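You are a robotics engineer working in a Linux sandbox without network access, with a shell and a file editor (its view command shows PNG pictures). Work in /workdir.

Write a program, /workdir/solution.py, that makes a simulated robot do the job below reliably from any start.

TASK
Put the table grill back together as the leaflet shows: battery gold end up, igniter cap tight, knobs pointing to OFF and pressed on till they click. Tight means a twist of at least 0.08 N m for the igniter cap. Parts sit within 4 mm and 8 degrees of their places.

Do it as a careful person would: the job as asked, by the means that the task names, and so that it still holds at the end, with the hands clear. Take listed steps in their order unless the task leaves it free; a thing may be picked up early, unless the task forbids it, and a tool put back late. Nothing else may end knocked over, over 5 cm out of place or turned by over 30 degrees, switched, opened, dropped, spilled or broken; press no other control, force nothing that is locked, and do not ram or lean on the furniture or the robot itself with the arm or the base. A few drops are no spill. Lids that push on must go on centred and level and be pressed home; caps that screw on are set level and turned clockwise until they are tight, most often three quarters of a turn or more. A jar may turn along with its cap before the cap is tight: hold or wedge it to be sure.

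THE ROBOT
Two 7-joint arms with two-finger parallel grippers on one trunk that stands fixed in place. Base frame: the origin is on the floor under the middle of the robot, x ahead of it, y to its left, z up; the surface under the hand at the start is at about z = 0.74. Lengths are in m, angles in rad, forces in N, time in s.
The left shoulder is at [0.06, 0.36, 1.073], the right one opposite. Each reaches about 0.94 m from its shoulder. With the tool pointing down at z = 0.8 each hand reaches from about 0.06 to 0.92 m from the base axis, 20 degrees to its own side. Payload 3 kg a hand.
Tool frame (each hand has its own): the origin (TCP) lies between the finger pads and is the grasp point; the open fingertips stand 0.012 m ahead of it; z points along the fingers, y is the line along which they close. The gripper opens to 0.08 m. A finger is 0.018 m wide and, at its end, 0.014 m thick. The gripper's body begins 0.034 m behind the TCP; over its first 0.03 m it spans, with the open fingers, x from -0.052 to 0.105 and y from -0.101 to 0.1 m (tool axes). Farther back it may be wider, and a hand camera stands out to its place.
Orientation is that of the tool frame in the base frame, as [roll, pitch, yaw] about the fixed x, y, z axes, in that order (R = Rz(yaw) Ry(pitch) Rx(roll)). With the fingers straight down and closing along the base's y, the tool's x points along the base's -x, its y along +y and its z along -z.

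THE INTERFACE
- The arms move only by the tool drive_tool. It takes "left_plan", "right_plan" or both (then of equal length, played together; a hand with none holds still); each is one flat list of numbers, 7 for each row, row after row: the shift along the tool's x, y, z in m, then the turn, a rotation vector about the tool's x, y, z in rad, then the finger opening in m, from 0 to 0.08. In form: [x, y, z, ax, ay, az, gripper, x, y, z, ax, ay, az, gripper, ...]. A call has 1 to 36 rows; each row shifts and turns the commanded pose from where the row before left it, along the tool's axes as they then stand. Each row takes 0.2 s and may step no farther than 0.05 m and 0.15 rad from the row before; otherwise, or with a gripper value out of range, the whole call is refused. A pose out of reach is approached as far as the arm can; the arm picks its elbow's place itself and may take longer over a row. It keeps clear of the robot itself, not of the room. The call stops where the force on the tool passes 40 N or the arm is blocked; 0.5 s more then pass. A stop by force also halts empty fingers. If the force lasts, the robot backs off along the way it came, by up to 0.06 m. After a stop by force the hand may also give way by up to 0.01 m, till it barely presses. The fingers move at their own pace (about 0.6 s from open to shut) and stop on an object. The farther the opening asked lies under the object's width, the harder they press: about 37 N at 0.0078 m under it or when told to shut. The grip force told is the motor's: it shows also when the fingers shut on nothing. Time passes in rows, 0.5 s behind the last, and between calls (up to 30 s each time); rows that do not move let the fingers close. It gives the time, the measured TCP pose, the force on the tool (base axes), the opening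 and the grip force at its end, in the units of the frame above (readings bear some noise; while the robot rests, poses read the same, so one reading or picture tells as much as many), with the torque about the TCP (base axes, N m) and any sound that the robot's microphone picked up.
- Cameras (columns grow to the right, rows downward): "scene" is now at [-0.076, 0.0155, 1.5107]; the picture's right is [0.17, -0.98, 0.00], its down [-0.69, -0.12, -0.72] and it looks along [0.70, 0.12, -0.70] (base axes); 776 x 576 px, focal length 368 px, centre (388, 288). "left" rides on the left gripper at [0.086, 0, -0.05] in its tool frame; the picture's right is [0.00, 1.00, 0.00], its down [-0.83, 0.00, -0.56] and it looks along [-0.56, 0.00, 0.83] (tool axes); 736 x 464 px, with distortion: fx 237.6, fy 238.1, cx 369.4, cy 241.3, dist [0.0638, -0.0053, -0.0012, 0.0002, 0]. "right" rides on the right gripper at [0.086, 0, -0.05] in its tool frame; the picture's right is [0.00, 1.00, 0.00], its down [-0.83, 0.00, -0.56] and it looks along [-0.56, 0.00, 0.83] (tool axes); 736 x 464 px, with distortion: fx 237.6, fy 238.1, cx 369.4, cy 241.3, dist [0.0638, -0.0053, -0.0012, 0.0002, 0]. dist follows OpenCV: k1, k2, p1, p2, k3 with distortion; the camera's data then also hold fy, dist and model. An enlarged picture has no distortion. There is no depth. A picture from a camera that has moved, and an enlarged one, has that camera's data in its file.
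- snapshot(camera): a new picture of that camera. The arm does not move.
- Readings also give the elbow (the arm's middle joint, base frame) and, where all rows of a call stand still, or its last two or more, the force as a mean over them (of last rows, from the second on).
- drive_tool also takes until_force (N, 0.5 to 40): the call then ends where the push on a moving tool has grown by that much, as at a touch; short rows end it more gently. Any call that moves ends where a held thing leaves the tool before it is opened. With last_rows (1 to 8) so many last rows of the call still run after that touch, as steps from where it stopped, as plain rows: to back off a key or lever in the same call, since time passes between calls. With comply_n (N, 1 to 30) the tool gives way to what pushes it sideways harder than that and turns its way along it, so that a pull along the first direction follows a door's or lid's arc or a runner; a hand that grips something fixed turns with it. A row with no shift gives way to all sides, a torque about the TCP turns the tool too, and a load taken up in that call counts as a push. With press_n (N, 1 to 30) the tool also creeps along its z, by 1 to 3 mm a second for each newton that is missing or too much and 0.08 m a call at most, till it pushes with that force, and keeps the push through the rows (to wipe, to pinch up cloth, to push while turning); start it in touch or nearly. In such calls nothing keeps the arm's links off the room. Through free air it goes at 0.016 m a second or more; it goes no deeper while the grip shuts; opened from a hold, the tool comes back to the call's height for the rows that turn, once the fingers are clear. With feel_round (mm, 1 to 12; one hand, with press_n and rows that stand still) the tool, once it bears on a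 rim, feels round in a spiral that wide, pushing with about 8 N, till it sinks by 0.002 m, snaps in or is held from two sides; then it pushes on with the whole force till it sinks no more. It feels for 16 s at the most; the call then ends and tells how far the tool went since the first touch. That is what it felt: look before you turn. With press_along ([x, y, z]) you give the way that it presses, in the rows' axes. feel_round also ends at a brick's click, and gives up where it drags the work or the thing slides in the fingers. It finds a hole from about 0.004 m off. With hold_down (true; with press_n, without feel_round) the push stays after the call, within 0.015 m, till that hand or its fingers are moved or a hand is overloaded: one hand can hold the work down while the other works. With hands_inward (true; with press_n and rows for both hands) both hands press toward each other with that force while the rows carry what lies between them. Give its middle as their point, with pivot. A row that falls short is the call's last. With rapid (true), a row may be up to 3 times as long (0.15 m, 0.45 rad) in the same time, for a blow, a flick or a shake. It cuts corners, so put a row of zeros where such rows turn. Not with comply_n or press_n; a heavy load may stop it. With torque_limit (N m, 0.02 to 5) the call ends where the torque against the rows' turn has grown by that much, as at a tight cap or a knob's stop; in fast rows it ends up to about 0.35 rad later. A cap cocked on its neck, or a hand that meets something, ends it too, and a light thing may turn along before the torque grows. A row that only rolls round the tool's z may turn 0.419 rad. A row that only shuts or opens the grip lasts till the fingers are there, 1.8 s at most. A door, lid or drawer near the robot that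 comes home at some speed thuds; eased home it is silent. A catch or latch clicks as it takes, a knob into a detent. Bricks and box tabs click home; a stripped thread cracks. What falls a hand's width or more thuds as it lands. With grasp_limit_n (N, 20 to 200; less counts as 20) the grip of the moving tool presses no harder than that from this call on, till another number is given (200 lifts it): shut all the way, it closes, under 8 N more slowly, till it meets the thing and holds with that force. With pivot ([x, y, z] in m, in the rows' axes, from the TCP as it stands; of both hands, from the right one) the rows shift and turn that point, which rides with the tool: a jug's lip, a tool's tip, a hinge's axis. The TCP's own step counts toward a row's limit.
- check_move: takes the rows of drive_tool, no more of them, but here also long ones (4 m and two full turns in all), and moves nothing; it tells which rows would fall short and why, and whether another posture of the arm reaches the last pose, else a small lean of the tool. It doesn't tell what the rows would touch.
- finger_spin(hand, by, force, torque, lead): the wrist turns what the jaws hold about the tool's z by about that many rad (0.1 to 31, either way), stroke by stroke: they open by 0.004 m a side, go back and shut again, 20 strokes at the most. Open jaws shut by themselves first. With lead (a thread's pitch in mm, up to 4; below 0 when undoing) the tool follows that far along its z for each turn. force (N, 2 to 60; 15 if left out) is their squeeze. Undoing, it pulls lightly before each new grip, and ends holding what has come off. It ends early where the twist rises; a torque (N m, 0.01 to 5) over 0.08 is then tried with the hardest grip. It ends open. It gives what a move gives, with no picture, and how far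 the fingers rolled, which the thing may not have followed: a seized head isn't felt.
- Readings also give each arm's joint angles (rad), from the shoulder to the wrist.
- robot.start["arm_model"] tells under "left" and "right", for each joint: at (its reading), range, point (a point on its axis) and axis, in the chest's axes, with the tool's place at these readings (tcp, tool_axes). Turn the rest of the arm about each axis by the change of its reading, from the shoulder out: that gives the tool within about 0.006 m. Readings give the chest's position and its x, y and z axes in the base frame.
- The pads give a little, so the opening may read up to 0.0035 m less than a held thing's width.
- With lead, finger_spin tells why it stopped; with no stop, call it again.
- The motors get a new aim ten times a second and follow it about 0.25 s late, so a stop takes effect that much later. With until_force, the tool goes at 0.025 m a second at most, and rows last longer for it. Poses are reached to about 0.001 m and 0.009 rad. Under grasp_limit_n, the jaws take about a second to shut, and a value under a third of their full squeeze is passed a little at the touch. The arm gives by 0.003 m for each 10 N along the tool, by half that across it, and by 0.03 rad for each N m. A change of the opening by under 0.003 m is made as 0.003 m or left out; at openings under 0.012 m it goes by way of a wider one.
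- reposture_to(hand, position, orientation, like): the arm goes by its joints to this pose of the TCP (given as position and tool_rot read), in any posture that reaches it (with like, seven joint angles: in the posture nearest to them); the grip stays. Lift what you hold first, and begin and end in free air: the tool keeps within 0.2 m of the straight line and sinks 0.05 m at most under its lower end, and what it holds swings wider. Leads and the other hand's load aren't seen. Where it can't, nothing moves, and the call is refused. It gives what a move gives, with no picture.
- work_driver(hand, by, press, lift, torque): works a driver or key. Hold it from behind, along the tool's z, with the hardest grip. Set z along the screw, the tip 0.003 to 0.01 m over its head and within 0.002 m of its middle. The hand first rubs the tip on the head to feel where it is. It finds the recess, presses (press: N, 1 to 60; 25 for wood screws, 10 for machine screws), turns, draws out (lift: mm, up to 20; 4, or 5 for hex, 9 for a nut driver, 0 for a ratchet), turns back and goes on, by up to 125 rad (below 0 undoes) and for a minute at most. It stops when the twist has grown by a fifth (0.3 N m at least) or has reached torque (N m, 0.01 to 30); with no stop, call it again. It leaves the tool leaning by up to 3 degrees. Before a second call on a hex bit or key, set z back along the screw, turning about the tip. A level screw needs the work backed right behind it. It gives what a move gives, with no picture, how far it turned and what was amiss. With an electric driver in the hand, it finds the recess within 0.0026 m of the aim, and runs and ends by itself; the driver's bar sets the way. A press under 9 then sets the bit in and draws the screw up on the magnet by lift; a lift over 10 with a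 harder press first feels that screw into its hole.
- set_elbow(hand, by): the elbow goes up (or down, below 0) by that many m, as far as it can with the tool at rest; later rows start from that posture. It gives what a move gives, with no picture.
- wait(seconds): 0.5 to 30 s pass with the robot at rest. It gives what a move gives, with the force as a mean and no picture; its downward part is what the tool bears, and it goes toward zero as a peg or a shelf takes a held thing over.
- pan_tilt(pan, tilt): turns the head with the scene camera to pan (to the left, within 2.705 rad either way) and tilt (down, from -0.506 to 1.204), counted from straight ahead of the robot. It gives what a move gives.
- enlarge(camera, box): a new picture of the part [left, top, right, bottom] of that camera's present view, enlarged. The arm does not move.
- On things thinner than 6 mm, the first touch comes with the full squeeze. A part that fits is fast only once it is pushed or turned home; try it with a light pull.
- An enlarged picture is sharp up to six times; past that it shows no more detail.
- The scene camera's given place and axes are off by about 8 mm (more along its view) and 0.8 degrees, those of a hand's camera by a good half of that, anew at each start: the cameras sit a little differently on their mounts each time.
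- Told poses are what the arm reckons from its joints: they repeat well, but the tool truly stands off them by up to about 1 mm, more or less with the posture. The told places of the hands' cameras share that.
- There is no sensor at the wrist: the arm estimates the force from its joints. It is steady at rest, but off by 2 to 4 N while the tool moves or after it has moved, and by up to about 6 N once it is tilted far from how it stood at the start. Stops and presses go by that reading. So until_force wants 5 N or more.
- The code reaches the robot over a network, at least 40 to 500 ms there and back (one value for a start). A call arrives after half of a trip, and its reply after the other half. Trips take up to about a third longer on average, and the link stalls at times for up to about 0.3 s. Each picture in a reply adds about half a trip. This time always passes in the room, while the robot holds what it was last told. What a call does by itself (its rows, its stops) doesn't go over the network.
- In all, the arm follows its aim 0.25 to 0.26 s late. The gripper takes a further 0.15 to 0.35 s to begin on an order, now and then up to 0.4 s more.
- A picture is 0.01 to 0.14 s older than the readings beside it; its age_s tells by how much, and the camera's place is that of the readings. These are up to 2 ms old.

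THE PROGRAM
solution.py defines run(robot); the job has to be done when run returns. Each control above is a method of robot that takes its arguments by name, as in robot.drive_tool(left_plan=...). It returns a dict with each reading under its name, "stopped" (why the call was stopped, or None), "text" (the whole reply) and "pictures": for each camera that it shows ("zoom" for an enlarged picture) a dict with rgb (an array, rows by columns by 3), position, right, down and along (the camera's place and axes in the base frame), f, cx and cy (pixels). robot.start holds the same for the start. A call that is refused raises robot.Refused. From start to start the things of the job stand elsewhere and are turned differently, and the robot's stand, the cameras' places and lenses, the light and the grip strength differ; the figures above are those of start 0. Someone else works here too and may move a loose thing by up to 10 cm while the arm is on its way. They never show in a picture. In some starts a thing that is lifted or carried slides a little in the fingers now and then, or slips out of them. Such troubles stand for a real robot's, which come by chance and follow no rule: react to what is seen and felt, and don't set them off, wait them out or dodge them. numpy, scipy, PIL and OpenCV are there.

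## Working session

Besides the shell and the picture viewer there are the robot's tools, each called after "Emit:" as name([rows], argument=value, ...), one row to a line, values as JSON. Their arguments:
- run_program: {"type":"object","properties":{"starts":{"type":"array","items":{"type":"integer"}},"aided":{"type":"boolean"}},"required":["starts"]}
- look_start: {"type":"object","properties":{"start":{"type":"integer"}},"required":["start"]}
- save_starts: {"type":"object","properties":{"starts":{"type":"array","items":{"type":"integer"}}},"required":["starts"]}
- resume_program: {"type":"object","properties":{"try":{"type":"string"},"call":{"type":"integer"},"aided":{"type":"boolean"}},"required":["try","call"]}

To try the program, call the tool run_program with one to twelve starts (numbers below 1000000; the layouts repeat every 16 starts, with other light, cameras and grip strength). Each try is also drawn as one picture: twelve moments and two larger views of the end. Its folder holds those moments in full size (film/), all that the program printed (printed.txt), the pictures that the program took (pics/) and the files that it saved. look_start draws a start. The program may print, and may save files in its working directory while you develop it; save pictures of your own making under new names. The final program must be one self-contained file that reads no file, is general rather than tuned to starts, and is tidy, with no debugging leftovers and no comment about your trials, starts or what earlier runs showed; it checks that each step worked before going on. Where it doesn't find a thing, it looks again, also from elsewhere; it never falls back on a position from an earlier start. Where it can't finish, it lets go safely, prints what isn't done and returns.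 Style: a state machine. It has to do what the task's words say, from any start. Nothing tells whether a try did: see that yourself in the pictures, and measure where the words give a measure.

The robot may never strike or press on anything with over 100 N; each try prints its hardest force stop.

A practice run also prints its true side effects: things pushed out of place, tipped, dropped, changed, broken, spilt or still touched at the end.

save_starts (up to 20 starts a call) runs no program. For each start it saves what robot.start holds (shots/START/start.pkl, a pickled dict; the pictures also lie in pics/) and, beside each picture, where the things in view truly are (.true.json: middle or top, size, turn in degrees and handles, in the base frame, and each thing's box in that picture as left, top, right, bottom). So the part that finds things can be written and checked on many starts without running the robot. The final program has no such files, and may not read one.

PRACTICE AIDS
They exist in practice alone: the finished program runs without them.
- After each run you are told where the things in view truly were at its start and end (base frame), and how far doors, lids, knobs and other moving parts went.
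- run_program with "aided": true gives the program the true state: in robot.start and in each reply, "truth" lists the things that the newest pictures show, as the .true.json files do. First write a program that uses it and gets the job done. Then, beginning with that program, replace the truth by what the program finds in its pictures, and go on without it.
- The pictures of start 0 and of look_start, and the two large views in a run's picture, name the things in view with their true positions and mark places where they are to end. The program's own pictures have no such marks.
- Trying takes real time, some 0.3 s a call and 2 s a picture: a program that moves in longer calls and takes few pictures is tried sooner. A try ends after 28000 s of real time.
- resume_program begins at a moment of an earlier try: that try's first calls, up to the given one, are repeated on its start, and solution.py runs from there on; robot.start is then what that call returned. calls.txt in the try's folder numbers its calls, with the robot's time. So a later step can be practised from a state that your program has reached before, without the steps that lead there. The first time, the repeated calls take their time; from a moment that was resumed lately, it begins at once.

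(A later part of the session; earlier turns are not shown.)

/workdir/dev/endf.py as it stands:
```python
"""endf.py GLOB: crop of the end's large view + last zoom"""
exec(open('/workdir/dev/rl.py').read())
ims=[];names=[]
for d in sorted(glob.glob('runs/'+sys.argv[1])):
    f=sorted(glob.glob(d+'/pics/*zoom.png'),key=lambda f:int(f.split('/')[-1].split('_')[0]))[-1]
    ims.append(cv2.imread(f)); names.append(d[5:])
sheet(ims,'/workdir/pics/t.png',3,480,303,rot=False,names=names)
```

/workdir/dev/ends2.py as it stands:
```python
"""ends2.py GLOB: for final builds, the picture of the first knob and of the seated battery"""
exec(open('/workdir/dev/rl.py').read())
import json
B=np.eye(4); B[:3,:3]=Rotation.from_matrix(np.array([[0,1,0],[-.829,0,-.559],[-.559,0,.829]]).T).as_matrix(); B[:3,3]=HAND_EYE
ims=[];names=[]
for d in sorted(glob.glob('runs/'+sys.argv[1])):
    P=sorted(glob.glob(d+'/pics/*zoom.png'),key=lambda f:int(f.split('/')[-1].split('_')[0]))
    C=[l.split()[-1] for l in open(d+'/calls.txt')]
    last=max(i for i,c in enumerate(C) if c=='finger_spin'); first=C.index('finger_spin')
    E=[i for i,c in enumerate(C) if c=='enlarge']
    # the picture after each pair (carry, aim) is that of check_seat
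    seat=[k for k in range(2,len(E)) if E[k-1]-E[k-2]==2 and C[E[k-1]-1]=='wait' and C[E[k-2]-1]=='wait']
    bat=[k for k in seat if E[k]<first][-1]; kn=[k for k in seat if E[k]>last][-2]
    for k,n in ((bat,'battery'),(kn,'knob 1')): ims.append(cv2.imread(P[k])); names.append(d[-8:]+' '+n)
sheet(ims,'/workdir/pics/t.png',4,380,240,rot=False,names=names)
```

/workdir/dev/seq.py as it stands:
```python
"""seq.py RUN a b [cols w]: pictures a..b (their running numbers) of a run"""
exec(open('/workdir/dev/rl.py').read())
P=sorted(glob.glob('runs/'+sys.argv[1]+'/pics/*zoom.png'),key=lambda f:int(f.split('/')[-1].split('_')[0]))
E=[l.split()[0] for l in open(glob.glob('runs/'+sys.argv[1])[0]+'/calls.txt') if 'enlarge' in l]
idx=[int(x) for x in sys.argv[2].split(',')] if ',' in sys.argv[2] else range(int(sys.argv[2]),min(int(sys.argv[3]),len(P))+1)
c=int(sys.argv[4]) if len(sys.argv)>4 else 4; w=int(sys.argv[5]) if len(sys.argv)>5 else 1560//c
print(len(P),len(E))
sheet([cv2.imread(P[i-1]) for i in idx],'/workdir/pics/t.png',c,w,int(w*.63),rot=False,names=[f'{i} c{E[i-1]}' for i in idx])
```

View /workdir/pics/t.png

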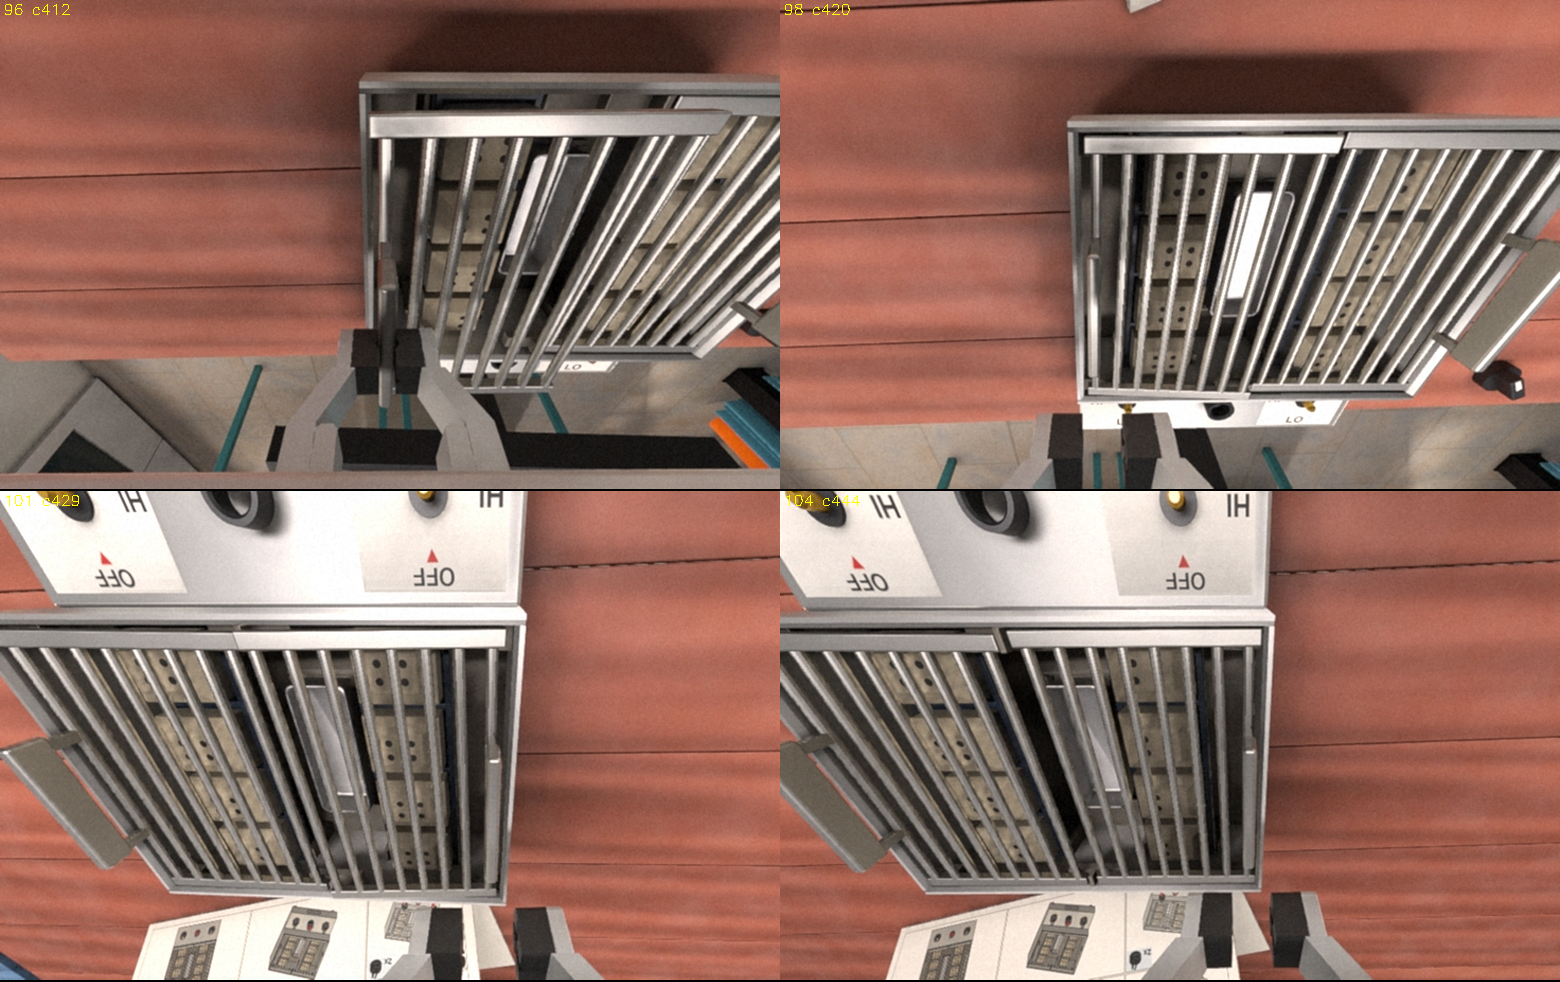

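Emit:
run_program(starts=[139,140,141,142,155,156,157,158,147,149,151,154])

```text
start 139: the program ran to its end; ended at 1350 s after 596 calls; force stops 0; side effects: none; picture: runs/047_start139/film.png
truly, at the start (base frame, m): table grill middle [0.75, 0.093, 0.788], turned -89.0 degrees; grease cup middle [0.772, -0.293, 0.751], turned -81.0 degrees; burner tube middle [0.688, 0.396, 0.75], turned -93.0 degrees; briquette tray middle [0.867, 0.413, 0.746], turned -91.0 degrees; cooking grate middle [0.672, 0.304, 0.757], turned -87.0 degrees; ceramic briquette middle [0.624, -0.072, 0.752], turned -80.0 degrees; ceramic briquette middle [0.681, -0.087, 0.752], turned -84.0 degrees; ceramic briquette middle [0.749, -0.083, 0.752], turned -104.0 degrees; ceramic briquette middle [0.844, -0.137, 0.752], turned -79.0 degrees; burner tube middle [0.68, 0.458, 0.75], turned -102.0 degrees; briquette tray middle [0.91, 0.515, 0.746], turned -117.0 degrees; cooking grate middle [0.894, 0.297, 0.757], turned -87.0 degrees; ceramic briquette middle [0.589, -0.138, 0.752], turned -56.0 degrees; ceramic briquette middle [0.657, -0.155, 0.752], turned -88.0 degrees; ceramic briquette middle [0.745, -0.154, 0.752], turned -121.0 degrees; ceramic briquette middle [0.835, -0.201, 0.752], turned -104.0 degrees
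truly, at the end (base frame, m): table grill middle [0.751, 0.093, 0.788], turned -89.0 degrees; grease cup middle [0.789, 0.094, 0.779], turned -88.0 degrees; burner tube middle [0.788, 0.151, 0.781], turned -89.0 degrees; briquette tray middle [0.789, 0.037, 0.801], turned -89.0 degrees; cooking grate middle [0.788, 0.038, 0.845], turned -89.0 degrees; ceramic briquette middle [0.843, 0.152, 0.811], turned -89.0 degrees; ceramic briquette middle [0.766, 0.15, 0.811], turned -88.0 degrees; ceramic briquette middle [0.805, 0.151, 0.811], turned -89.0 degrees; ceramic briquette middle [0.73, 0.037, 0.811], turned -89.0 degrees; burner tube middle [0.789, 0.037, 0.781], turned -89.0 degrees; briquette tray middle [0.787, 0.151, 0.801], turned -89.0 degrees; cooking grate middle [0.789, 0.15, 0.845], turned 90.0 degrees; ceramic briquette middle [0.848, 0.039, 0.811], turned -89.0 degrees; ceramic briquette middle [0.807, 0.038, 0.811], turned -89.0 degrees; ceramic briquette middle [0.77, 0.037, 0.811], turned 90.0 degrees; ceramic briquette middle [0.728, 0.15, 0.811], turned -89.0 degrees
carry: the knob has not arrived
carry: the knob has not arrived
The grill is put together.

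start 140: the program ran to its end; ended at 1641 s after 629 calls; force stops 0; side effects: none; picture: runs/047_start140/film.png
truly, at the start (base frame, m): table grill middle [0.759, 0.132, 0.788], turned -102.0 degrees; grease cup middle [0.886, -0.22, 0.751], turned -87.0 degrees; burner tube middle [0.673, 0.441, 0.75], turned -88.0 degrees; briquette tray middle [0.848, 0.481, 0.746], turned -92.0 degrees; cooking grate middle [0.636, 0.343, 0.757], turned -88.0 degrees; ceramic briquette middle [0.632, -0.069, 0.752], turned -96.0 degrees; ceramic briquette middle [0.691, -0.055, 0.752], turned -82.0 degrees; ceramic briquette middle [0.761, -0.054, 0.752], turned -73.0 degrees; ceramic briquette middle [0.825, -0.059, 0.752], turned -71.0 degrees; burner tube middle [0.633, 0.484, 0.75], turned -82.0 degrees; briquette tray middle [0.767, 0.612, 0.746], turned -79.0 degrees; cooking grate middle [0.823, 0.359, 0.757], turned -80.0 degrees; ceramic briquette middle [0.622, -0.138, 0.752], turned -86.0 degrees; ceramic briquette middle [0.702, -0.133, 0.752], turned -51.0 degrees; ceramic briquette middle [0.76, -0.113, 0.752], turned -88.0 degrees; ceramic briquette middle [0.904, -0.085, 0.752], turned -115.0 degrees
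truly, at the end (base frame, m): table grill middle [0.759, 0.132, 0.788], turned -102.0 degrees; grease cup middle [0.795, 0.124, 0.779], turned -101.0 degrees; burner tube middle [0.808, 0.179, 0.781], turned -102.0 degrees; briquette tray middle [0.808, 0.18, 0.801], turned -101.0 degrees; cooking grate middle [0.785, 0.068, 0.845], turned -102.0 degrees; ceramic briquette middle [0.864, 0.169, 0.811], turned -102.0 degrees; ceramic briquette middle [0.826, 0.176, 0.811], turned -102.0 degrees; ceramic briquette middle [0.751, 0.192, 0.811], turned 79.0 degrees; ceramic briquette middle [0.766, 0.072, 0.811], turned -102.0 degrees; burner tube middle [0.784, 0.068, 0.781], turned -102.0 degrees; briquette tray middle [0.785, 0.069, 0.801], turned -102.0 degrees; cooking grate middle [0.807, 0.179, 0.845], turned 79.0 degrees; ceramic briquette middle [0.842, 0.058, 0.811], turned -102.0 degrees; ceramic briquette middle [0.803, 0.066, 0.811], turned 78.0 degrees; ceramic briquette middle [0.729, 0.081, 0.811], turned -102.0 degrees; ceramic briquette middle [0.789, 0.183, 0.811], turned 78.0 degrees
The grill is put together.

start 141: the program ran to its end; ended at 1448 s after 673 calls; force stops 0; side effects: none; picture: runs/047_start141/film.png
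truly, at the start (base frame, m): table grill middle [0.784, 0.116, 0.788], turned -72.0 degrees; grease cup middle [0.937, -0.235, 0.751], turned -107.0 degrees; burner tube middle [0.658, 0.438, 0.75], turned -77.0 degrees; briquette tray middle [0.849, 0.468, 0.746], turned -86.0 degrees; cooking grate middle [0.668, 0.328, 0.757], turned -85.0 degrees; ceramic briquette middle [0.638, -0.074, 0.752], turned -80.0 degrees; ceramic briquette middle [0.709, -0.09, 0.752], turned -91.0 degrees; ceramic briquette middle [0.795, -0.077, 0.752], turned -82.0 degrees; ceramic briquette middle [0.894, -0.076, 0.752], turned -58.0 degrees; burner tube middle [0.674, 0.493, 0.75], turned -86.0 degrees; briquette tray middle [0.837, 0.584, 0.746], turned -108.0 degrees; cooking grate middle [0.851, 0.35, 0.757], turned -95.0 degrees; ceramic briquette middle [0.633, -0.158, 0.752], turned -85.0 degrees; ceramic briquette middle [0.729, -0.149, 0.752], turned -87.0 degrees; ceramic briquette middle [0.802, -0.146, 0.752], turned -78.0 degrees; ceramic briquette middle [0.886, -0.163, 0.752], turned -70.0 degrees
truly, at the end (base frame, m): table grill middle [0.783, 0.116, 0.788], turned -72.0 degrees; grease cup middle [0.82, 0.128, 0.779], turned 108.0 degrees; burner tube middle [0.802, 0.182, 0.781], turned -72.0 degrees; briquette tray middle [0.837, 0.073, 0.801], turned -72.0 degrees; cooking grate middle [0.836, 0.073, 0.845], turned -72.0 degrees; ceramic briquette middle [0.784, 0.176, 0.811], turned -71.0 degrees; ceramic briquette middle [0.857, 0.199, 0.811], turned -74.0 degrees; ceramic briquette middle [0.82, 0.188, 0.811], turned -71.0 degrees; ceramic briquette middle [0.748, 0.164, 0.811], turned -71.0 degrees; burner tube middle [0.836, 0.073, 0.781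], turned -72.0 degrees; briquette tray middle [0.802, 0.182, 0.801], turned -72.0 degrees; cooking grate middle [0.802, 0.181, 0.845], turned 108.0 degrees; ceramic briquette middle [0.893, 0.091, 0.811], turned -72.0 degrees; ceramic briquette middle [0.857, 0.079, 0.811], turned 108.0 degrees; ceramic briquette middle [0.782, 0.056, 0.811], turned -72.0 degrees; ceramic briquette middle [0.82, 0.067, 0.811], turned -73.0 degrees
grasp: the briquette has not come along
carry: the briquette has not arrived
The grill is put together.

start 142: the program ran to its end; ended at 1586 s after 727 calls; force stops 0; side effects: none; picture: runs/047_start142/film.png
truly, at the start (base frame, m): table grill middle [0.726, 0.216, 0.788], turned -84.0 degrees; grease cup middle [0.821, -0.128, 0.751], turned -89.0 degrees; burner tube middle [0.63, 0.493, 0.75], turned -81.0 degrees; briquette tray middle [0.809, 0.565, 0.746], turned -89.0 degrees; cooking grate middle [0.613, 0.397, 0.757], turned -82.0 degrees; ceramic briquette middle [0.628, 0.044, 0.752], turned -124.0 degrees; ceramic briquette middle [0.698, 0.021, 0.752], turned -68.0 degrees; ceramic briquette middle [0.762, 0.065, 0.752], turned -79.0 degrees; ceramic briquette middle [0.888, 0.07, 0.752], turned -96.0 degrees; burner tube middle [0.599, 0.543, 0.75], turned -87.0 degrees; briquette tray middle [0.734, 0.68, 0.746], turned -90.0 degrees; cooking grate middle [0.853, 0.442, 0.757], turned -68.0 degrees; ceramic briquette middle [0.626, -0.075, 0.752], turned -85.0 degrees; ceramic briquette middle [0.69, -0.041, 0.752], turned -85.0 degrees; ceramic briquette middle [0.835, 0.043, 0.752], turned -85.0 degrees; ceramic briquette middle [0.865, -0.049, 0.752], turned -60.0 degrees
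truly, at the end (base frame, m): table grill middle [0.726, 0.216, 0.788], turned -84.0 degrees; grease cup middle [0.764, 0.22, 0.779], turned -83.0 degrees; burner tube middle [0.757, 0.276, 0.781], turned -84.0 degrees; briquette tray middle [0.758, 0.276, 0.801], turned -84.0 degrees; cooking grate middle [0.758, 0.277, 0.845], turned 97.0 degrees; ceramic briquette middle [0.749, 0.161, 0.811], turned -84.0 degrees; ceramic briquette middle [0.814, 0.283, 0.811], turned -84.0 degrees; ceramic briquette middle [0.79, 0.165, 0.811], turned 96.0 degrees; ceramic briquette middle [0.777, 0.279, 0.811], turned -84.0 degrees; burner tube middle [0.77, 0.164, 0.781], turned -83.0 degrees; briquette tray middle [0.77, 0.163, 0.801], turned -84.0 degrees; cooking grate middle [0.771, 0.164, 0.845], turned -84.0 degrees; ceramic briquette middle [0.827, 0.17, 0.811], turned -83.0 degrees; ceramic briquette middle [0.699, 0.27, 0.811], turned 96.0 degrees; ceramic briquette middle [0.739, 0.274, 0.811], turned -83.0 degrees; ceramic briquette middle [0.713, 0.157, 0.811], turned -83.0 degrees
aim: the briquette cannot be put in as it is held now
grasp: the briquette has not come along
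check_spot: the grate is not where it was let go
The grill is put together.

start 155: the program ran to its end; ended at 1170 s after 552 calls; force stops 0; side effects: none; picture: runs/047_start155/film.png
truly, at the start (base frame, m): table grill middle [0.75, 0.093, 0.788], turned -89.0 degrees; grease cup middle [0.772, -0.293, 0.751], turned -81.0 degrees; burner tube middle [0.688, 0.396, 0.75], turned -93.0 degrees; briquette tray middle [0.867, 0.413, 0.746], turned -91.0 degrees; cooking grate middle [0.672, 0.304, 0.757], turned -87.0 degrees; ceramic briquette middle [0.624, -0.072, 0.752], turned -80.0 degrees; ceramic briquette middle [0.681, -0.087, 0.752], turned -84.0 degrees; ceramic briquette middle [0.749, -0.083, 0.752], turned -104.0 degrees; ceramic briquette middle [0.844, -0.137, 0.752], turned -79.0 degrees; burner tube middle [0.68, 0.458, 0.75], turned -102.0 degrees; briquette tray middle [0.91, 0.515, 0.746], turned -117.0 degrees; cooking grate middle [0.894, 0.297, 0.757], turned -87.0 degrees; ceramic briquette middle [0.589, -0.138, 0.752], turned -56.0 degrees; ceramic briquette middle [0.657, -0.155, 0.752], turned -88.0 degrees; ceramic briquette middle [0.745, -0.154, 0.752], turned -121.0 degrees; ceramic briquette middle [0.835, -0.201, 0.752], turned -104.0 degrees
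truly, at the end (base frame, m): table grill middle [0.752, 0.094, 0.788], turned -90.0 degrees; grease cup middle [0.791, 0.094, 0.779], turned -89.0 degrees; burner tube middle [0.79, 0.152, 0.781], turned -90.0 degrees; briquette tray middle [0.79, 0.038, 0.801], turned -90.0 degrees; cooking grate middle [0.79, 0.038, 0.845], turned -90.0 degrees; ceramic briquette middle [0.847, 0.15, 0.811], turned -90.0 degrees; ceramic briquette middle [0.731, 0.15, 0.811], turned 90.0 degrees; ceramic briquette middle [0.769, 0.15, 0.811], turned -89.0 degrees; ceramic briquette middle [0.733, 0.037, 0.811], turned -89.0 degrees; burner tube middle [0.79, 0.038, 0.781], turned -90.0 degrees; briquette tray middle [0.788, 0.15, 0.801], turned -89.0 degrees; cooking grate middle [0.79, 0.151, 0.845], turned 91.0 degrees; ceramic briquette middle [0.848, 0.039, 0.811], turned -90.0 degrees; ceramic briquette middle [0.808, 0.038, 0.811], turned -90.0 degrees; ceramic briquette middle [0.77, 0.037, 0.811], turned 91.0 degrees; ceramic briquette middle [0.807, 0.151, 0.811], turned 91.0 degrees
approach: the burner is no longer where it was
The grill is put together.

start 156: the program ran to its end; ended at 1733 s after 706 calls; force stops 0; side effects: none; picture: runs/047_start156/film.png
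truly, at the start (base frame, m): table grill middle [0.759, 0.132, 0.788], turned -102.0 degrees; grease cup middle [0.886, -0.22, 0.751], turned -87.0 degrees; burner tube middle [0.673, 0.441, 0.75], turned -88.0 degrees; briquette tray middle [0.848, 0.481, 0.746], turned -92.0 degrees; cooking grate middle [0.636, 0.343, 0.757], turned -88.0 degrees; ceramic briquette middle [0.632, -0.069, 0.752], turned -96.0 degrees; ceramic briquette middle [0.691, -0.055, 0.752], turned -82.0 degrees; ceramic briquette middle [0.761, -0.054, 0.752], turned -73.0 degrees; ceramic briquette middle [0.825, -0.059, 0.752], turned -71.0 degrees; burner tube middle [0.633, 0.484, 0.75], turned -82.0 degrees; briquette tray middle [0.767, 0.612, 0.746], turned -79.0 degrees; cooking grate middle [0.823, 0.359, 0.757], turned -80.0 degrees; ceramic briquette middle [0.622, -0.138, 0.752], turned -86.0 degrees; ceramic briquette middle [0.702, -0.133, 0.752], turned -51.0 degrees; ceramic briquette middle [0.76, -0.113, 0.752], turned -88.0 degrees; ceramic briquette middle [0.904, -0.085, 0.752], turned -115.0 degrees
truly, at the end (base frame, m): table grill middle [0.759, 0.132, 0.788], turned -102.0 degrees; grease cup middle [0.795, 0.124, 0.779], turned -102.0 degrees; burner tube middle [0.784, 0.068, 0.781], turned -102.0 degrees; briquette tray middle [0.784, 0.069, 0.801], turned -102.0 degrees; cooking grate middle [0.785, 0.068, 0.845], turned -102.0 degrees; ceramic briquette middle [0.841, 0.058, 0.811], turned -102.0 degrees; ceramic briquette middle [0.802, 0.064, 0.811], turned -102.0 degrees; ceramic briquette middle [0.727, 0.081, 0.811], turned 77.0 degrees; ceramic briquette middle [0.826, 0.176, 0.811], turned -101.0 degrees; burner tube middle [0.807, 0.179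, 0.781], turned -101.0 degrees; briquette tray middle [0.807, 0.179, 0.801], turned -101.0 degrees; cooking grate middle [0.806, 0.18, 0.845], turned 78.0 degrees; ceramic briquette middle [0.765, 0.073, 0.811], turned -102.0 degrees; ceramic briquette middle [0.787, 0.183, 0.811], turned 79.0 degrees; ceramic briquette middle [0.864, 0.168, 0.811], turned -101.0 degrees; ceramic briquette middle [0.749, 0.191, 0.811], turned -101.0 degrees
carry: the briquette has not arrived
grasp: the briquette has not come along
check_spot: the briquette is not where it was let go
The grill is put together.

start 157: the program ran to its end; ended at 1568 s after 745 calls; force stops 0; side effects: none; picture: runs/047_start157/film.png
truly, at the start (base frame, m): table grill middle [0.784, 0.116, 0.788], turned -72.0 degrees; grease cup middle [0.937, -0.235, 0.751], turned -107.0 degrees; burner tube middle [0.658, 0.438, 0.75], turned -77.0 degrees; briquette tray middle [0.849, 0.468, 0.746], turned -86.0 degrees; cooking grate middle [0.668, 0.328, 0.757], turned -85.0 degrees; ceramic briquette middle [0.638, -0.074, 0.752], turned -80.0 degrees; ceramic briquette middle [0.709, -0.09, 0.752], turned -91.0 degrees; ceramic briquette middle [0.795, -0.077, 0.752], turned -82.0 degrees; ceramic briquette middle [0.894, -0.076, 0.752], turned -58.0 degrees; burner tube middle [0.674, 0.493, 0.75], turned -86.0 degrees; briquette tray middle [0.837, 0.584, 0.746], turned -108.0 degrees; cooking grate middle [0.851, 0.35, 0.757], turned -95.0 degrees; ceramic briquette middle [0.633, -0.158, 0.752], turned -85.0 degrees; ceramic briquette middle [0.729, -0.149, 0.752], turned -87.0 degrees; ceramic briquette middle [0.802, -0.146, 0.752], turned -78.0 degrees;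 ceramic briquette middle [0.886, -0.163, 0.752], turned -70.0 degrees
truly, at the end (base frame, m): table grill middle [0.783, 0.116, 0.788], turned -72.0 degrees; grease cup middle [0.819, 0.127, 0.779], turned -73.0 degrees; burner tube middle [0.802, 0.182, 0.781], turned -72.0 degrees; briquette tray middle [0.837, 0.074, 0.801], turned -72.0 degrees; cooking grate middle [0.837, 0.072, 0.845], turned -72.0 degrees; ceramic briquette middle [0.783, 0.176, 0.811], turned 108.0 degrees; ceramic briquette middle [0.856, 0.199, 0.811], turned -71.0 degrees; ceramic briquette middle [0.82, 0.187, 0.811], turned -72.0 degrees; ceramic briquette middle [0.746, 0.163, 0.811], turned 108.0 degrees; burner tube middle [0.837, 0.074, 0.781], turned -72.0 degrees; briquette tray middle [0.802, 0.182, 0.801], turned -72.0 degrees; cooking grate middle [0.802, 0.182, 0.845], turned 108.0 degrees; ceramic briquette middle [0.893, 0.091, 0.811], turned -72.0 degrees; ceramic briquette middle [0.856, 0.079, 0.811], turned -71.0 degrees; ceramic briquette middle [0.781, 0.056, 0.811], turned -72.0 degrees; ceramic briquette middle [0.818, 0.068, 0.811], turned -72.0 degrees
grasp: the tray has not come along
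carry: the tray has not arrived
approach: the tray is no longer where it was
carry: the briquette has not arrived
check_spot: the briquette is not where it was let go
The grate is not in its seat yet.
The grill is put together.

start 158: the program ran to its end; ended at 1418 s after 649 calls; force stops 0; side effects: none; picture: runs/047_start158/film.png
truly, at the start (base frame, m): table grill middle [0.726, 0.216, 0.788], turned -84.0 degrees; grease cup middle [0.821, -0.128, 0.751], turned -89.0 degrees; burner tube middle [0.63, 0.493, 0.75], turned -81.0 degrees; briquette tray middle [0.809, 0.565, 0.746], turned -89.0 degrees; cooking grate middle [0.613, 0.397, 0.757], turned -82.0 degrees; ceramic briquette middle [0.628, 0.044, 0.752], turned -124.0 degrees; ceramic briquette middle [0.698, 0.021, 0.752], turned -68.0 degrees; ceramic briquette middle [0.762, 0.065, 0.752], turned -79.0 degrees; ceramic briquette middle [0.888, 0.07, 0.752], turned -96.0 degrees; burner tube middle [0.599, 0.543, 0.75], turned -87.0 degrees; briquette tray middle [0.734, 0.68, 0.746], turned -90.0 degrees; cooking grate middle [0.853, 0.442, 0.757], turned -68.0 degrees; ceramic briquette middle [0.626, -0.075, 0.752], turned -85.0 degrees; ceramic briquette middle [0.69, -0.041, 0.752], turned -85.0 degrees; ceramic briquette middle [0.835, 0.043, 0.752], turned -85.0 degrees; ceramic briquette middle [0.865, -0.049, 0.752], turned -60.0 degrees
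truly, at the end (base frame, m): table grill middle [0.726, 0.216, 0.788], turned -84.0 degrees; grease cup middle [0.764, 0.22, 0.779], turned -84.0 degrees; burner tube middle [0.758, 0.277, 0.781], turned -84.0 degrees; briquette tray middle [0.757, 0.276, 0.801], turned -84.0 degrees; cooking grate middle [0.758, 0.276, 0.845], turned 96.0 degrees; ceramic briquette middle [0.751, 0.162, 0.811], turned -83.0 degrees; ceramic briquette middle [0.814, 0.282, 0.811], turned -84.0 degrees; ceramic briquette middle [0.791, 0.166, 0.811], turned 97.0 degrees; ceramic briquette middle [0.776, 0.277, 0.811], turned 96.0 degrees; burner tube middle [0.77, 0.163, 0.781], turned -84.0 degrees; briquette tray middle [0.771, 0.164, 0.801], turned -83.0 degrees; cooking grate middle [0.771, 0.163, 0.845], turned -84.0 degrees; ceramic briquette middle [0.829, 0.171, 0.811], turned -83.0 degrees; ceramic briquette middle [0.699, 0.271, 0.811], turned -84.0 degrees; ceramic briquette middle [0.738, 0.274, 0.811], turned -83.0 degrees; ceramic briquette middle [0.713, 0.158, 0.811], turned -83.0 degrees
grasp: the burner is not between the fingers
The grill is put together.

start 147: the program ran to its end; ended at 1352 s after 597 calls; force stops 0; side effects: none; picture: runs/047_start147/film.png
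truly, at the start (base frame, m): table grill middle [0.743, 0.15, 0.788], turned -82.0 degrees; grease cup middle [0.897, -0.217, 0.751], turned -91.0 degrees; burner tube middle [0.645, 0.463, 0.75], turned -87.0 degrees; briquette tray middle [0.822, 0.48, 0.746], turned -86.0 degrees; cooking grate middle [0.635, 0.369, 0.757], turned -92.0 degrees; ceramic briquette middle [0.593, -0.034, 0.752], turned -98.0 degrees; ceramic briquette middle [0.693, -0.041, 0.752], turned -82.0 degrees; ceramic briquette middle [0.752, -0.033, 0.752], turned -60.0 degrees; ceramic briquette middle [0.825, -0.022, 0.752], turned -100.0 degrees; burner tube middle [0.619, 0.518, 0.75], turned -89.0 degrees; briquette tray middle [0.715, 0.609, 0.746], turned -60.0 degrees; cooking grate middle [0.869, 0.372, 0.757], turned -88.0 degrees; ceramic briquette middle [0.623, -0.141, 0.752], turned -98.0 degrees; ceramic briquette middle [0.685, -0.142, 0.752], turned -95.0 degrees; ceramic briquette middle [0.748, -0.101, 0.752], turned -92.0 degrees; ceramic briquette middle [0.829, -0.105, 0.752], turned -96.0 degrees
truly, at the end (base frame, m): table grill middle [0.679, 0.169, 0.788], turned -82.0 degrees; grease cup middle [0.716, 0.174, 0.779], turned -82.0 degrees; burner tube middle [0.709, 0.231, 0.781], turned -83.0 degrees; briquette tray middle [0.708, 0.23, 0.801], turned -82.0 degrees; cooking grate middle [0.709, 0.23, 0.845], turned 98.0 degrees; ceramic briquette middle [0.765, 0.238, 0.811], turned -82.0 degrees; ceramic briquette middle [0.741, 0.122, 0.811], turned 97.0 degrees; ceramic briquette middle [0.688, 0.228, 0.811], turned -82.0 degrees; ceramic briquette middle [0.726, 0.233, 0.811], turned 98.0 degrees; burner tube middle [0.724, 0.118, 0.781], turned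 -82.0 degrees; briquette tray middle [0.723, 0.119, 0.801], turned -82.0 degrees; cooking grate middle [0.725, 0.118, 0.845], turned -82.0 degrees; ceramic briquette middle [0.665, 0.112, 0.811], turned 97.0 degrees; ceramic briquette middle [0.779, 0.126, 0.811], turned -82.0 degrees; ceramic briquette middle [0.703, 0.116, 0.811], turned 97.0 degrees; ceramic briquette middle [0.652, 0.222, 0.811], turned -83.0 degrees
calibrate_hand: the left camera does not show the fingers and the grill
grasp: the tray has not come along
grasp: the briquette has not come along
The grill is put together.

start 149: the program ran to its end; ended at 1165 s after 526 calls; force stops 0; side effects: none; picture: runs/047_start149/film.png
truly, at the start (base frame, m): table grill middle [0.713, 0.092, 0.788], turned -92.0 degrees; grease cup middle [0.837, -0.268, 0.751], turned -84.0 degrees; burner tube middle [0.684, 0.41, 0.75], turned -79.0 degrees; briquette tray middle [0.913, 0.429, 0.746], turned -97.0 degrees; cooking grate middle [0.667, 0.305, 0.757], turned -98.0 degrees; ceramic briquette middle [0.633, -0.063, 0.752], turned -93.0 degrees; ceramic briquette middle [0.696, -0.068, 0.752], turned -83.0 degrees; ceramic briquette middle [0.751, -0.098, 0.752], turned -97.0 degrees; ceramic briquette middle [0.827, -0.073, 0.752], turned -63.0 degrees; burner tube middle [0.739, 0.483, 0.75], turned -100.0 degrees; briquette tray middle [0.793, 0.564, 0.746], turned -106.0 degrees; cooking grate middle [0.887, 0.315, 0.757], turned -97.0 degrees; ceramic briquette middle [0.613, -0.172, 0.752], turned -71.0 degrees; ceramic briquette middle [0.686, -0.149, 0.752], turned -104.0 degrees; ceramic briquette middle [0.745, -0.166, 0.752], turned -91.0 degrees; ceramic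 briquette middle [0.827, -0.173, 0.752], turned -103.0 degrees
truly, at the end (base frame, m): table grill middle [0.713, 0.092, 0.788], turned -92.0 degrees; grease cup middle [0.751, 0.091, 0.779], turned -92.0 degrees; burner tube middle [0.749, 0.034, 0.781], turned -92.0 degrees; briquette tray middle [0.752, 0.148, 0.801], turned -92.0 degrees; cooking grate middle [0.748, 0.033, 0.845], turned -92.0 degrees; ceramic briquette middle [0.729, 0.035, 0.811], turned -92.0 degrees; ceramic briquette middle [0.733, 0.149, 0.811], turned -92.0 degrees; ceramic briquette middle [0.695, 0.15, 0.811], turned 88.0 degrees; ceramic briquette middle [0.773, 0.147, 0.811], turned 88.0 degrees; burner tube middle [0.752, 0.147, 0.781], turned -92.0 degrees; briquette tray middle [0.748, 0.034, 0.801], turned -92.0 degrees; cooking grate middle [0.752, 0.146, 0.845], turned 88.0 degrees; ceramic briquette middle [0.81, 0.146, 0.811], turned 89.0 degrees; ceramic briquette middle [0.806, 0.032, 0.811], turned -91.0 degrees; ceramic briquette middle [0.692, 0.037, 0.811], turned 88.0 degrees; ceramic briquette middle [0.767, 0.034, 0.811], turned -92.0 degrees
The grill is put together.

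start 151: the program ran to its end; ended at 1273 s after 511 calls; force stops 0; side effects: none; picture: runs/047_start151/film.png
truly, at the start (base frame, m): table grill middle [0.709, 0.08, 0.788], turned -86.0 degrees; grease cup middle [0.805, -0.286, 0.751], turned -99.0 degrees; burner tube middle [0.671, 0.412, 0.75], turned -85.0 degrees; briquette tray middle [0.855, 0.411, 0.746], turned -91.0 degrees; cooking grate middle [0.656, 0.302, 0.757], turned -94.0 degrees; ceramic briquette middle [0.617, -0.102, 0.752], turned -77.0 degrees; ceramic briquette middle [0.675, -0.116, 0.752], turned -85.0 degrees; ceramic briquette middle [0.758, -0.091, 0.752], turned -97.0 degrees; ceramic briquette middle [0.849, -0.127, 0.752], turned -102.0 degrees; burner tube middle [0.685, 0.505, 0.75], turned -61.0 degrees; briquette tray middle [0.912, 0.518, 0.746], turned -97.0 degrees; cooking grate middle [0.856, 0.3, 0.757], turned -93.0 degrees; ceramic briquette middle [0.606, -0.164, 0.752], turned -80.0 degrees; ceramic briquette middle [0.682, -0.197, 0.752], turned -73.0 degrees; ceramic briquette middle [0.757, -0.156, 0.752], turned -86.0 degrees; ceramic briquette middle [0.846, -0.208, 0.752], turned -76.0 degrees
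truly, at the end (base frame, m): table grill middle [0.709, 0.08, 0.788], turned -86.0 degrees; grease cup middle [0.747, 0.083, 0.779], turned -86.0 degrees; burner tube middle [0.744, 0.139, 0.781], turned -86.0 degrees; briquette tray middle [0.751, 0.026, 0.801], turned -86.0 degrees; cooking grate middle [0.751, 0.026, 0.845], turned -87.0 degrees; ceramic briquette middle [0.685, 0.135, 0.811], turned 94.0 degrees; ceramic briquette middle [0.731, 0.025, 0.811], turned -86.0 degrees; ceramic briquette middle [0.723, 0.138, 0.811], turned 94.0 degrees; ceramic briquette middle [0.761, 0.141, 0.811], turned -86.0 degrees; burner tube middle [0.75, 0.026, 0.781], turned -86.0 degrees; briquette tray middle [0.742, 0.139, 0.801], turned -87.0 degrees; cooking grate middle [0.742, 0.138, 0.845], turned 94.0 degrees; ceramic briquette middle [0.799, 0.142, 0.811], turned -87.0 degrees; ceramic briquette middle [0.769, 0.028, 0.811], turned -86.0 degrees; ceramic briquette middle [0.694, 0.023, 0.811], turned 94.0 degrees; ceramic briquette middle [0.807, 0.031, 0.811], turned -86.0 degrees
The grill is put together.

start 154: the program ran to its end; ended at 1394 s after 632 calls; force stops 0; side effects: none; picture: runs/047_start154/film.png
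truly, at the start (base frame, m): table grill middle [0.74, 0.19, 0.788], turned -89.0 degrees; grease cup middle [0.821, -0.154, 0.751], turned -98.0 degrees; burner tube middle [0.58, 0.506, 0.75], turned -89.0 degrees; briquette tray middle [0.791, 0.554, 0.746], turned -86.0 degrees; cooking grate middle [0.625, 0.388, 0.757], turned -83.0 degrees; ceramic briquette middle [0.587, 0.011, 0.752], turned -107.0 degrees; ceramic briquette middle [0.662, -0.007, 0.752], turned -55.0 degrees; ceramic briquette middle [0.753, 0.01, 0.752], turned -103.0 degrees; ceramic briquette middle [0.866, 0.025, 0.752], turned -77.0 degrees; burner tube middle [0.577, 0.578, 0.75], turned -76.0 degrees; briquette tray middle [0.668, 0.689, 0.746], turned -104.0 degrees; cooking grate middle [0.838, 0.435, 0.757], turned -71.0 degrees; ceramic briquette middle [0.603, -0.073, 0.752], turned -95.0 degrees; ceramic briquette middle [0.66, -0.079, 0.752], turned -90.0 degrees; ceramic briquette middle [0.751, -0.077, 0.752], turned -76.0 degrees; ceramic briquette middle [0.817, -0.066, 0.752], turned -75.0 degrees
truly, at the end (base frame, m): table grill middle [0.739, 0.19, 0.788], turned -89.0 degrees; grease cup middle [0.777, 0.191, 0.779], turned -88.0 degrees; burner tube middle [0.776, 0.247, 0.781], turned -89.0 degrees; briquette tray middle [0.776, 0.248, 0.801], turned 91.0 degrees; cooking grate middle [0.776, 0.248, 0.845], turned 91.0 degrees; ceramic briquette middle [0.798, 0.134, 0.811], turned -88.0 degrees; ceramic briquette middle [0.833, 0.25, 0.811], turned -89.0 degrees; ceramic briquette middle [0.756, 0.247, 0.811], turned -88.0 degrees; ceramic briquette middle [0.795, 0.249, 0.811], turned -88.0 degrees; burner tube middle [0.778, 0.134, 0.781], turned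 -89.0 degrees; briquette tray middle [0.779, 0.134, 0.801], turned -89.0 degrees; cooking grate middle [0.778, 0.134, 0.845], turned -89.0 degrees; ceramic briquette middle [0.835, 0.136, 0.811], turned -89.0 degrees; ceramic briquette middle [0.721, 0.133, 0.811], turned -88.0 degrees; ceramic briquette middle [0.717, 0.247, 0.811], turned 92.0 degrees; ceramic briquette middle [0.759, 0.134, 0.811], turned -89.0 degrees
carry: the grease cup has not arrived
grasp: something is in the way beside the tray
grasp: the briquette has not come along
carry: the grate has not arrived
The grill is put together.
```

```bash
cd /workdir; sed -i 's/,3,480,303,/,4,330,208,/' dev/endf.py; sed -i 's/,4,380,240,/,6,260,164,/' dev/ends2.py; python3 dev/endf.py '047_*'; cp pics/t.png pics/u.png; python3 dev/ends2.py '047_*'; cp pics/t.png pics/v.png; python3 dev/seq.py 047_start147 1 6 3 400; head -22 runs/047_start147/calls.txt | tr '\n' ';'
```

```text
139 139
1 4.5 s drive_tool;2 6.1 s reposture_to;3 10.6 s drive_tool;4 12.2 s reposture_to;5 12.4 s enlarge;6 20.1 s drive_tool;7 21.3 s wait;8 21.4 s enlarge;9 22.8 s wait;10 22.9 s enlarge;11 26.6 s drive_tool;12 27.7 s wait;13 27.9 s enlarge;14 31.9 s drive_tool;15 33.1 s wait;16 33.2 s enlarge;17 35.3 s wait;18 40.4 s drive_tool;19 40.5 s enlarge;20 50.1 s drive_tool;21 51.2 s wait;22 51.4 s enlarge;
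```

View /workdir/pics/u.png

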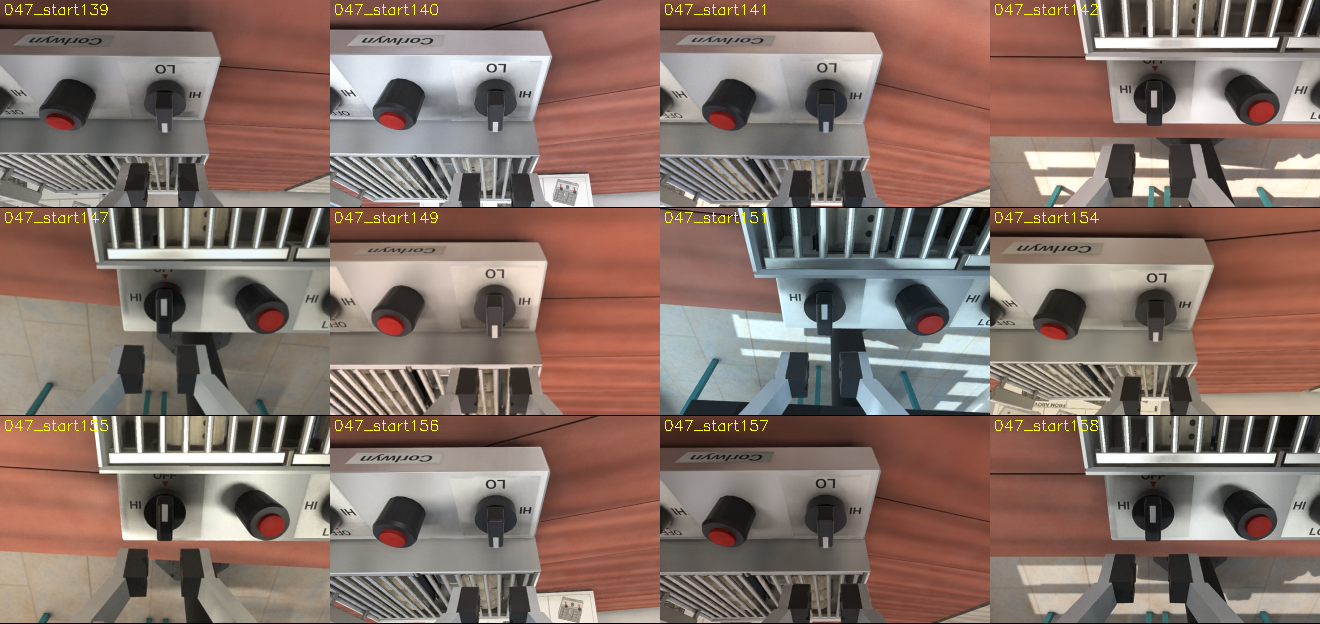

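View /workdir/pics/v.png

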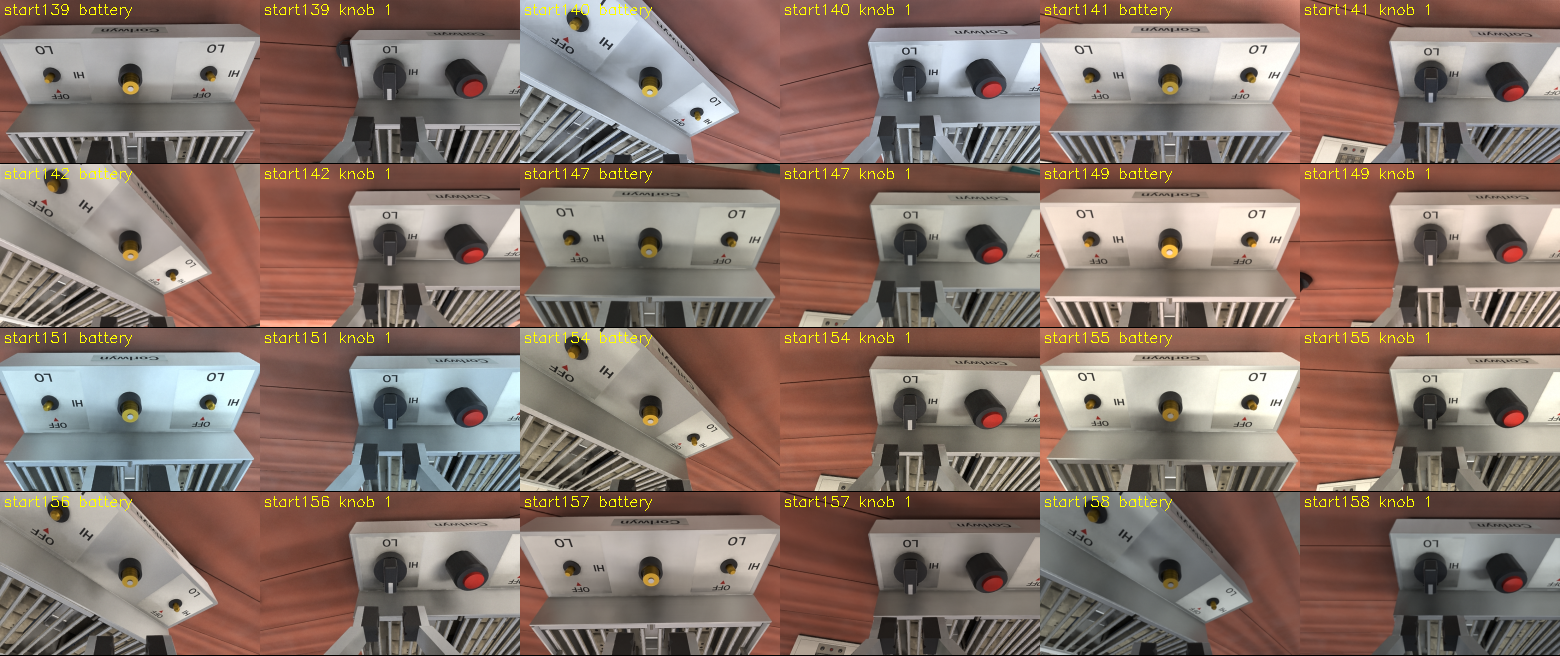

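View /workdir/pics/t.png

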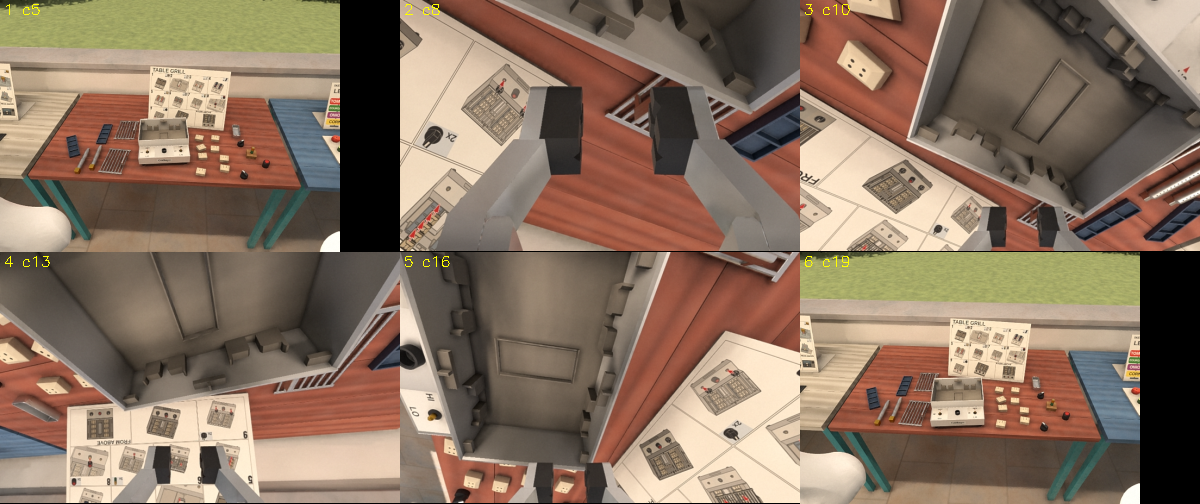

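```bash
cd /workdir; cmp solution.py runs/047_start139/solution.py && cmp solution.py runs/045_start127/solution.py && echo "identical to both tested runs"; sed -n 1,28p solution.py; grep -n -E "open\(|pickle|truth|#DEV|LOG|imwrite|\.save\(" solution.py; awk 'length>120' solution.py | wc -l; cat runs/04[57]_*/printed.txt | sort | uniq -c | sort -rn; echo tries with a broken-off lift or carry: $(grep -l -E "not come along|not arrived" runs/04[57]_*/printed.txt | wc -l), events $(cat runs/04[57]_*/printed.txt | grep -c -E "not come along|not arrived")
```

```text
identical to both tested runs
"""Puts a table grill back together, in the order of its leaflet.

The grill and its parts are modelled as sets of convex solids. They are spotted by colour in the scene camera's
pictures and placed exactly by fitting their edges in the hand cameras' pictures. A planner chooses a hand and a grip
that have reach and room at both ends of a move; where there are none, it first shifts, slides or rights the part.
Assembly, at the end of this file, is the state machine that does the job and checks each step.
"""
import functools
import itertools
import math
import time
from dataclasses import dataclass, field, replace

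import cv2
import numpy as np
from scipy import ndimage
from scipy.optimize import least_squares
from scipy.spatial.transform import Rotation

MM = 0.001
DEG = math.pi / 180
TABLE_Z = 0.74
TABLE, STEEL, BEIGE, BLUE, BLACK, GOLD, RED, GREEN, WOOD = range(9)


# ---------------------------------------------------------------- frames

def frame(place=(0, 0, 0), yaw=0.0, pitch=0.0, roll=0.0):
0
     24 The grill is put together.
      5 grasp: the briquette has not come along
      4 check_spot: the briquette is not where it was let go
      4 The grate is not in its seat yet.
      3 grasp: the tray has not come along
      3 carry: the briquette has not arrived
      2 carry: the knob has not arrived
      2 approach: the grease cup is no longer where it was
      2 approach: the burner is no longer where it was
      1 grasp: the grease cup is not between the fingers
      1 grasp: the burner is not between the fingers
      1 grasp: the briquette is not between the fingers
      1 grasp: something is in the way beside the tray
      1 check_spot: the grate is not where it was let go
      1 carry: the tray has not arrived
      1 carry: the grease cup has not arrived
      1 carry: the grate has not arrived
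      1 calibrate_hand: the left camera does not show the fingers and the grill
      1 approach: the tray is no longer where it was
      1 approach: the briquette is no longer where it was
      1 aim: the tray cannot be put in as it is held now
      1 aim: the briquette cannot be put in as it is held now
      1 The grease cup is not in its seat yet.
tries with a broken-off lift or carry: 8, events 16
```

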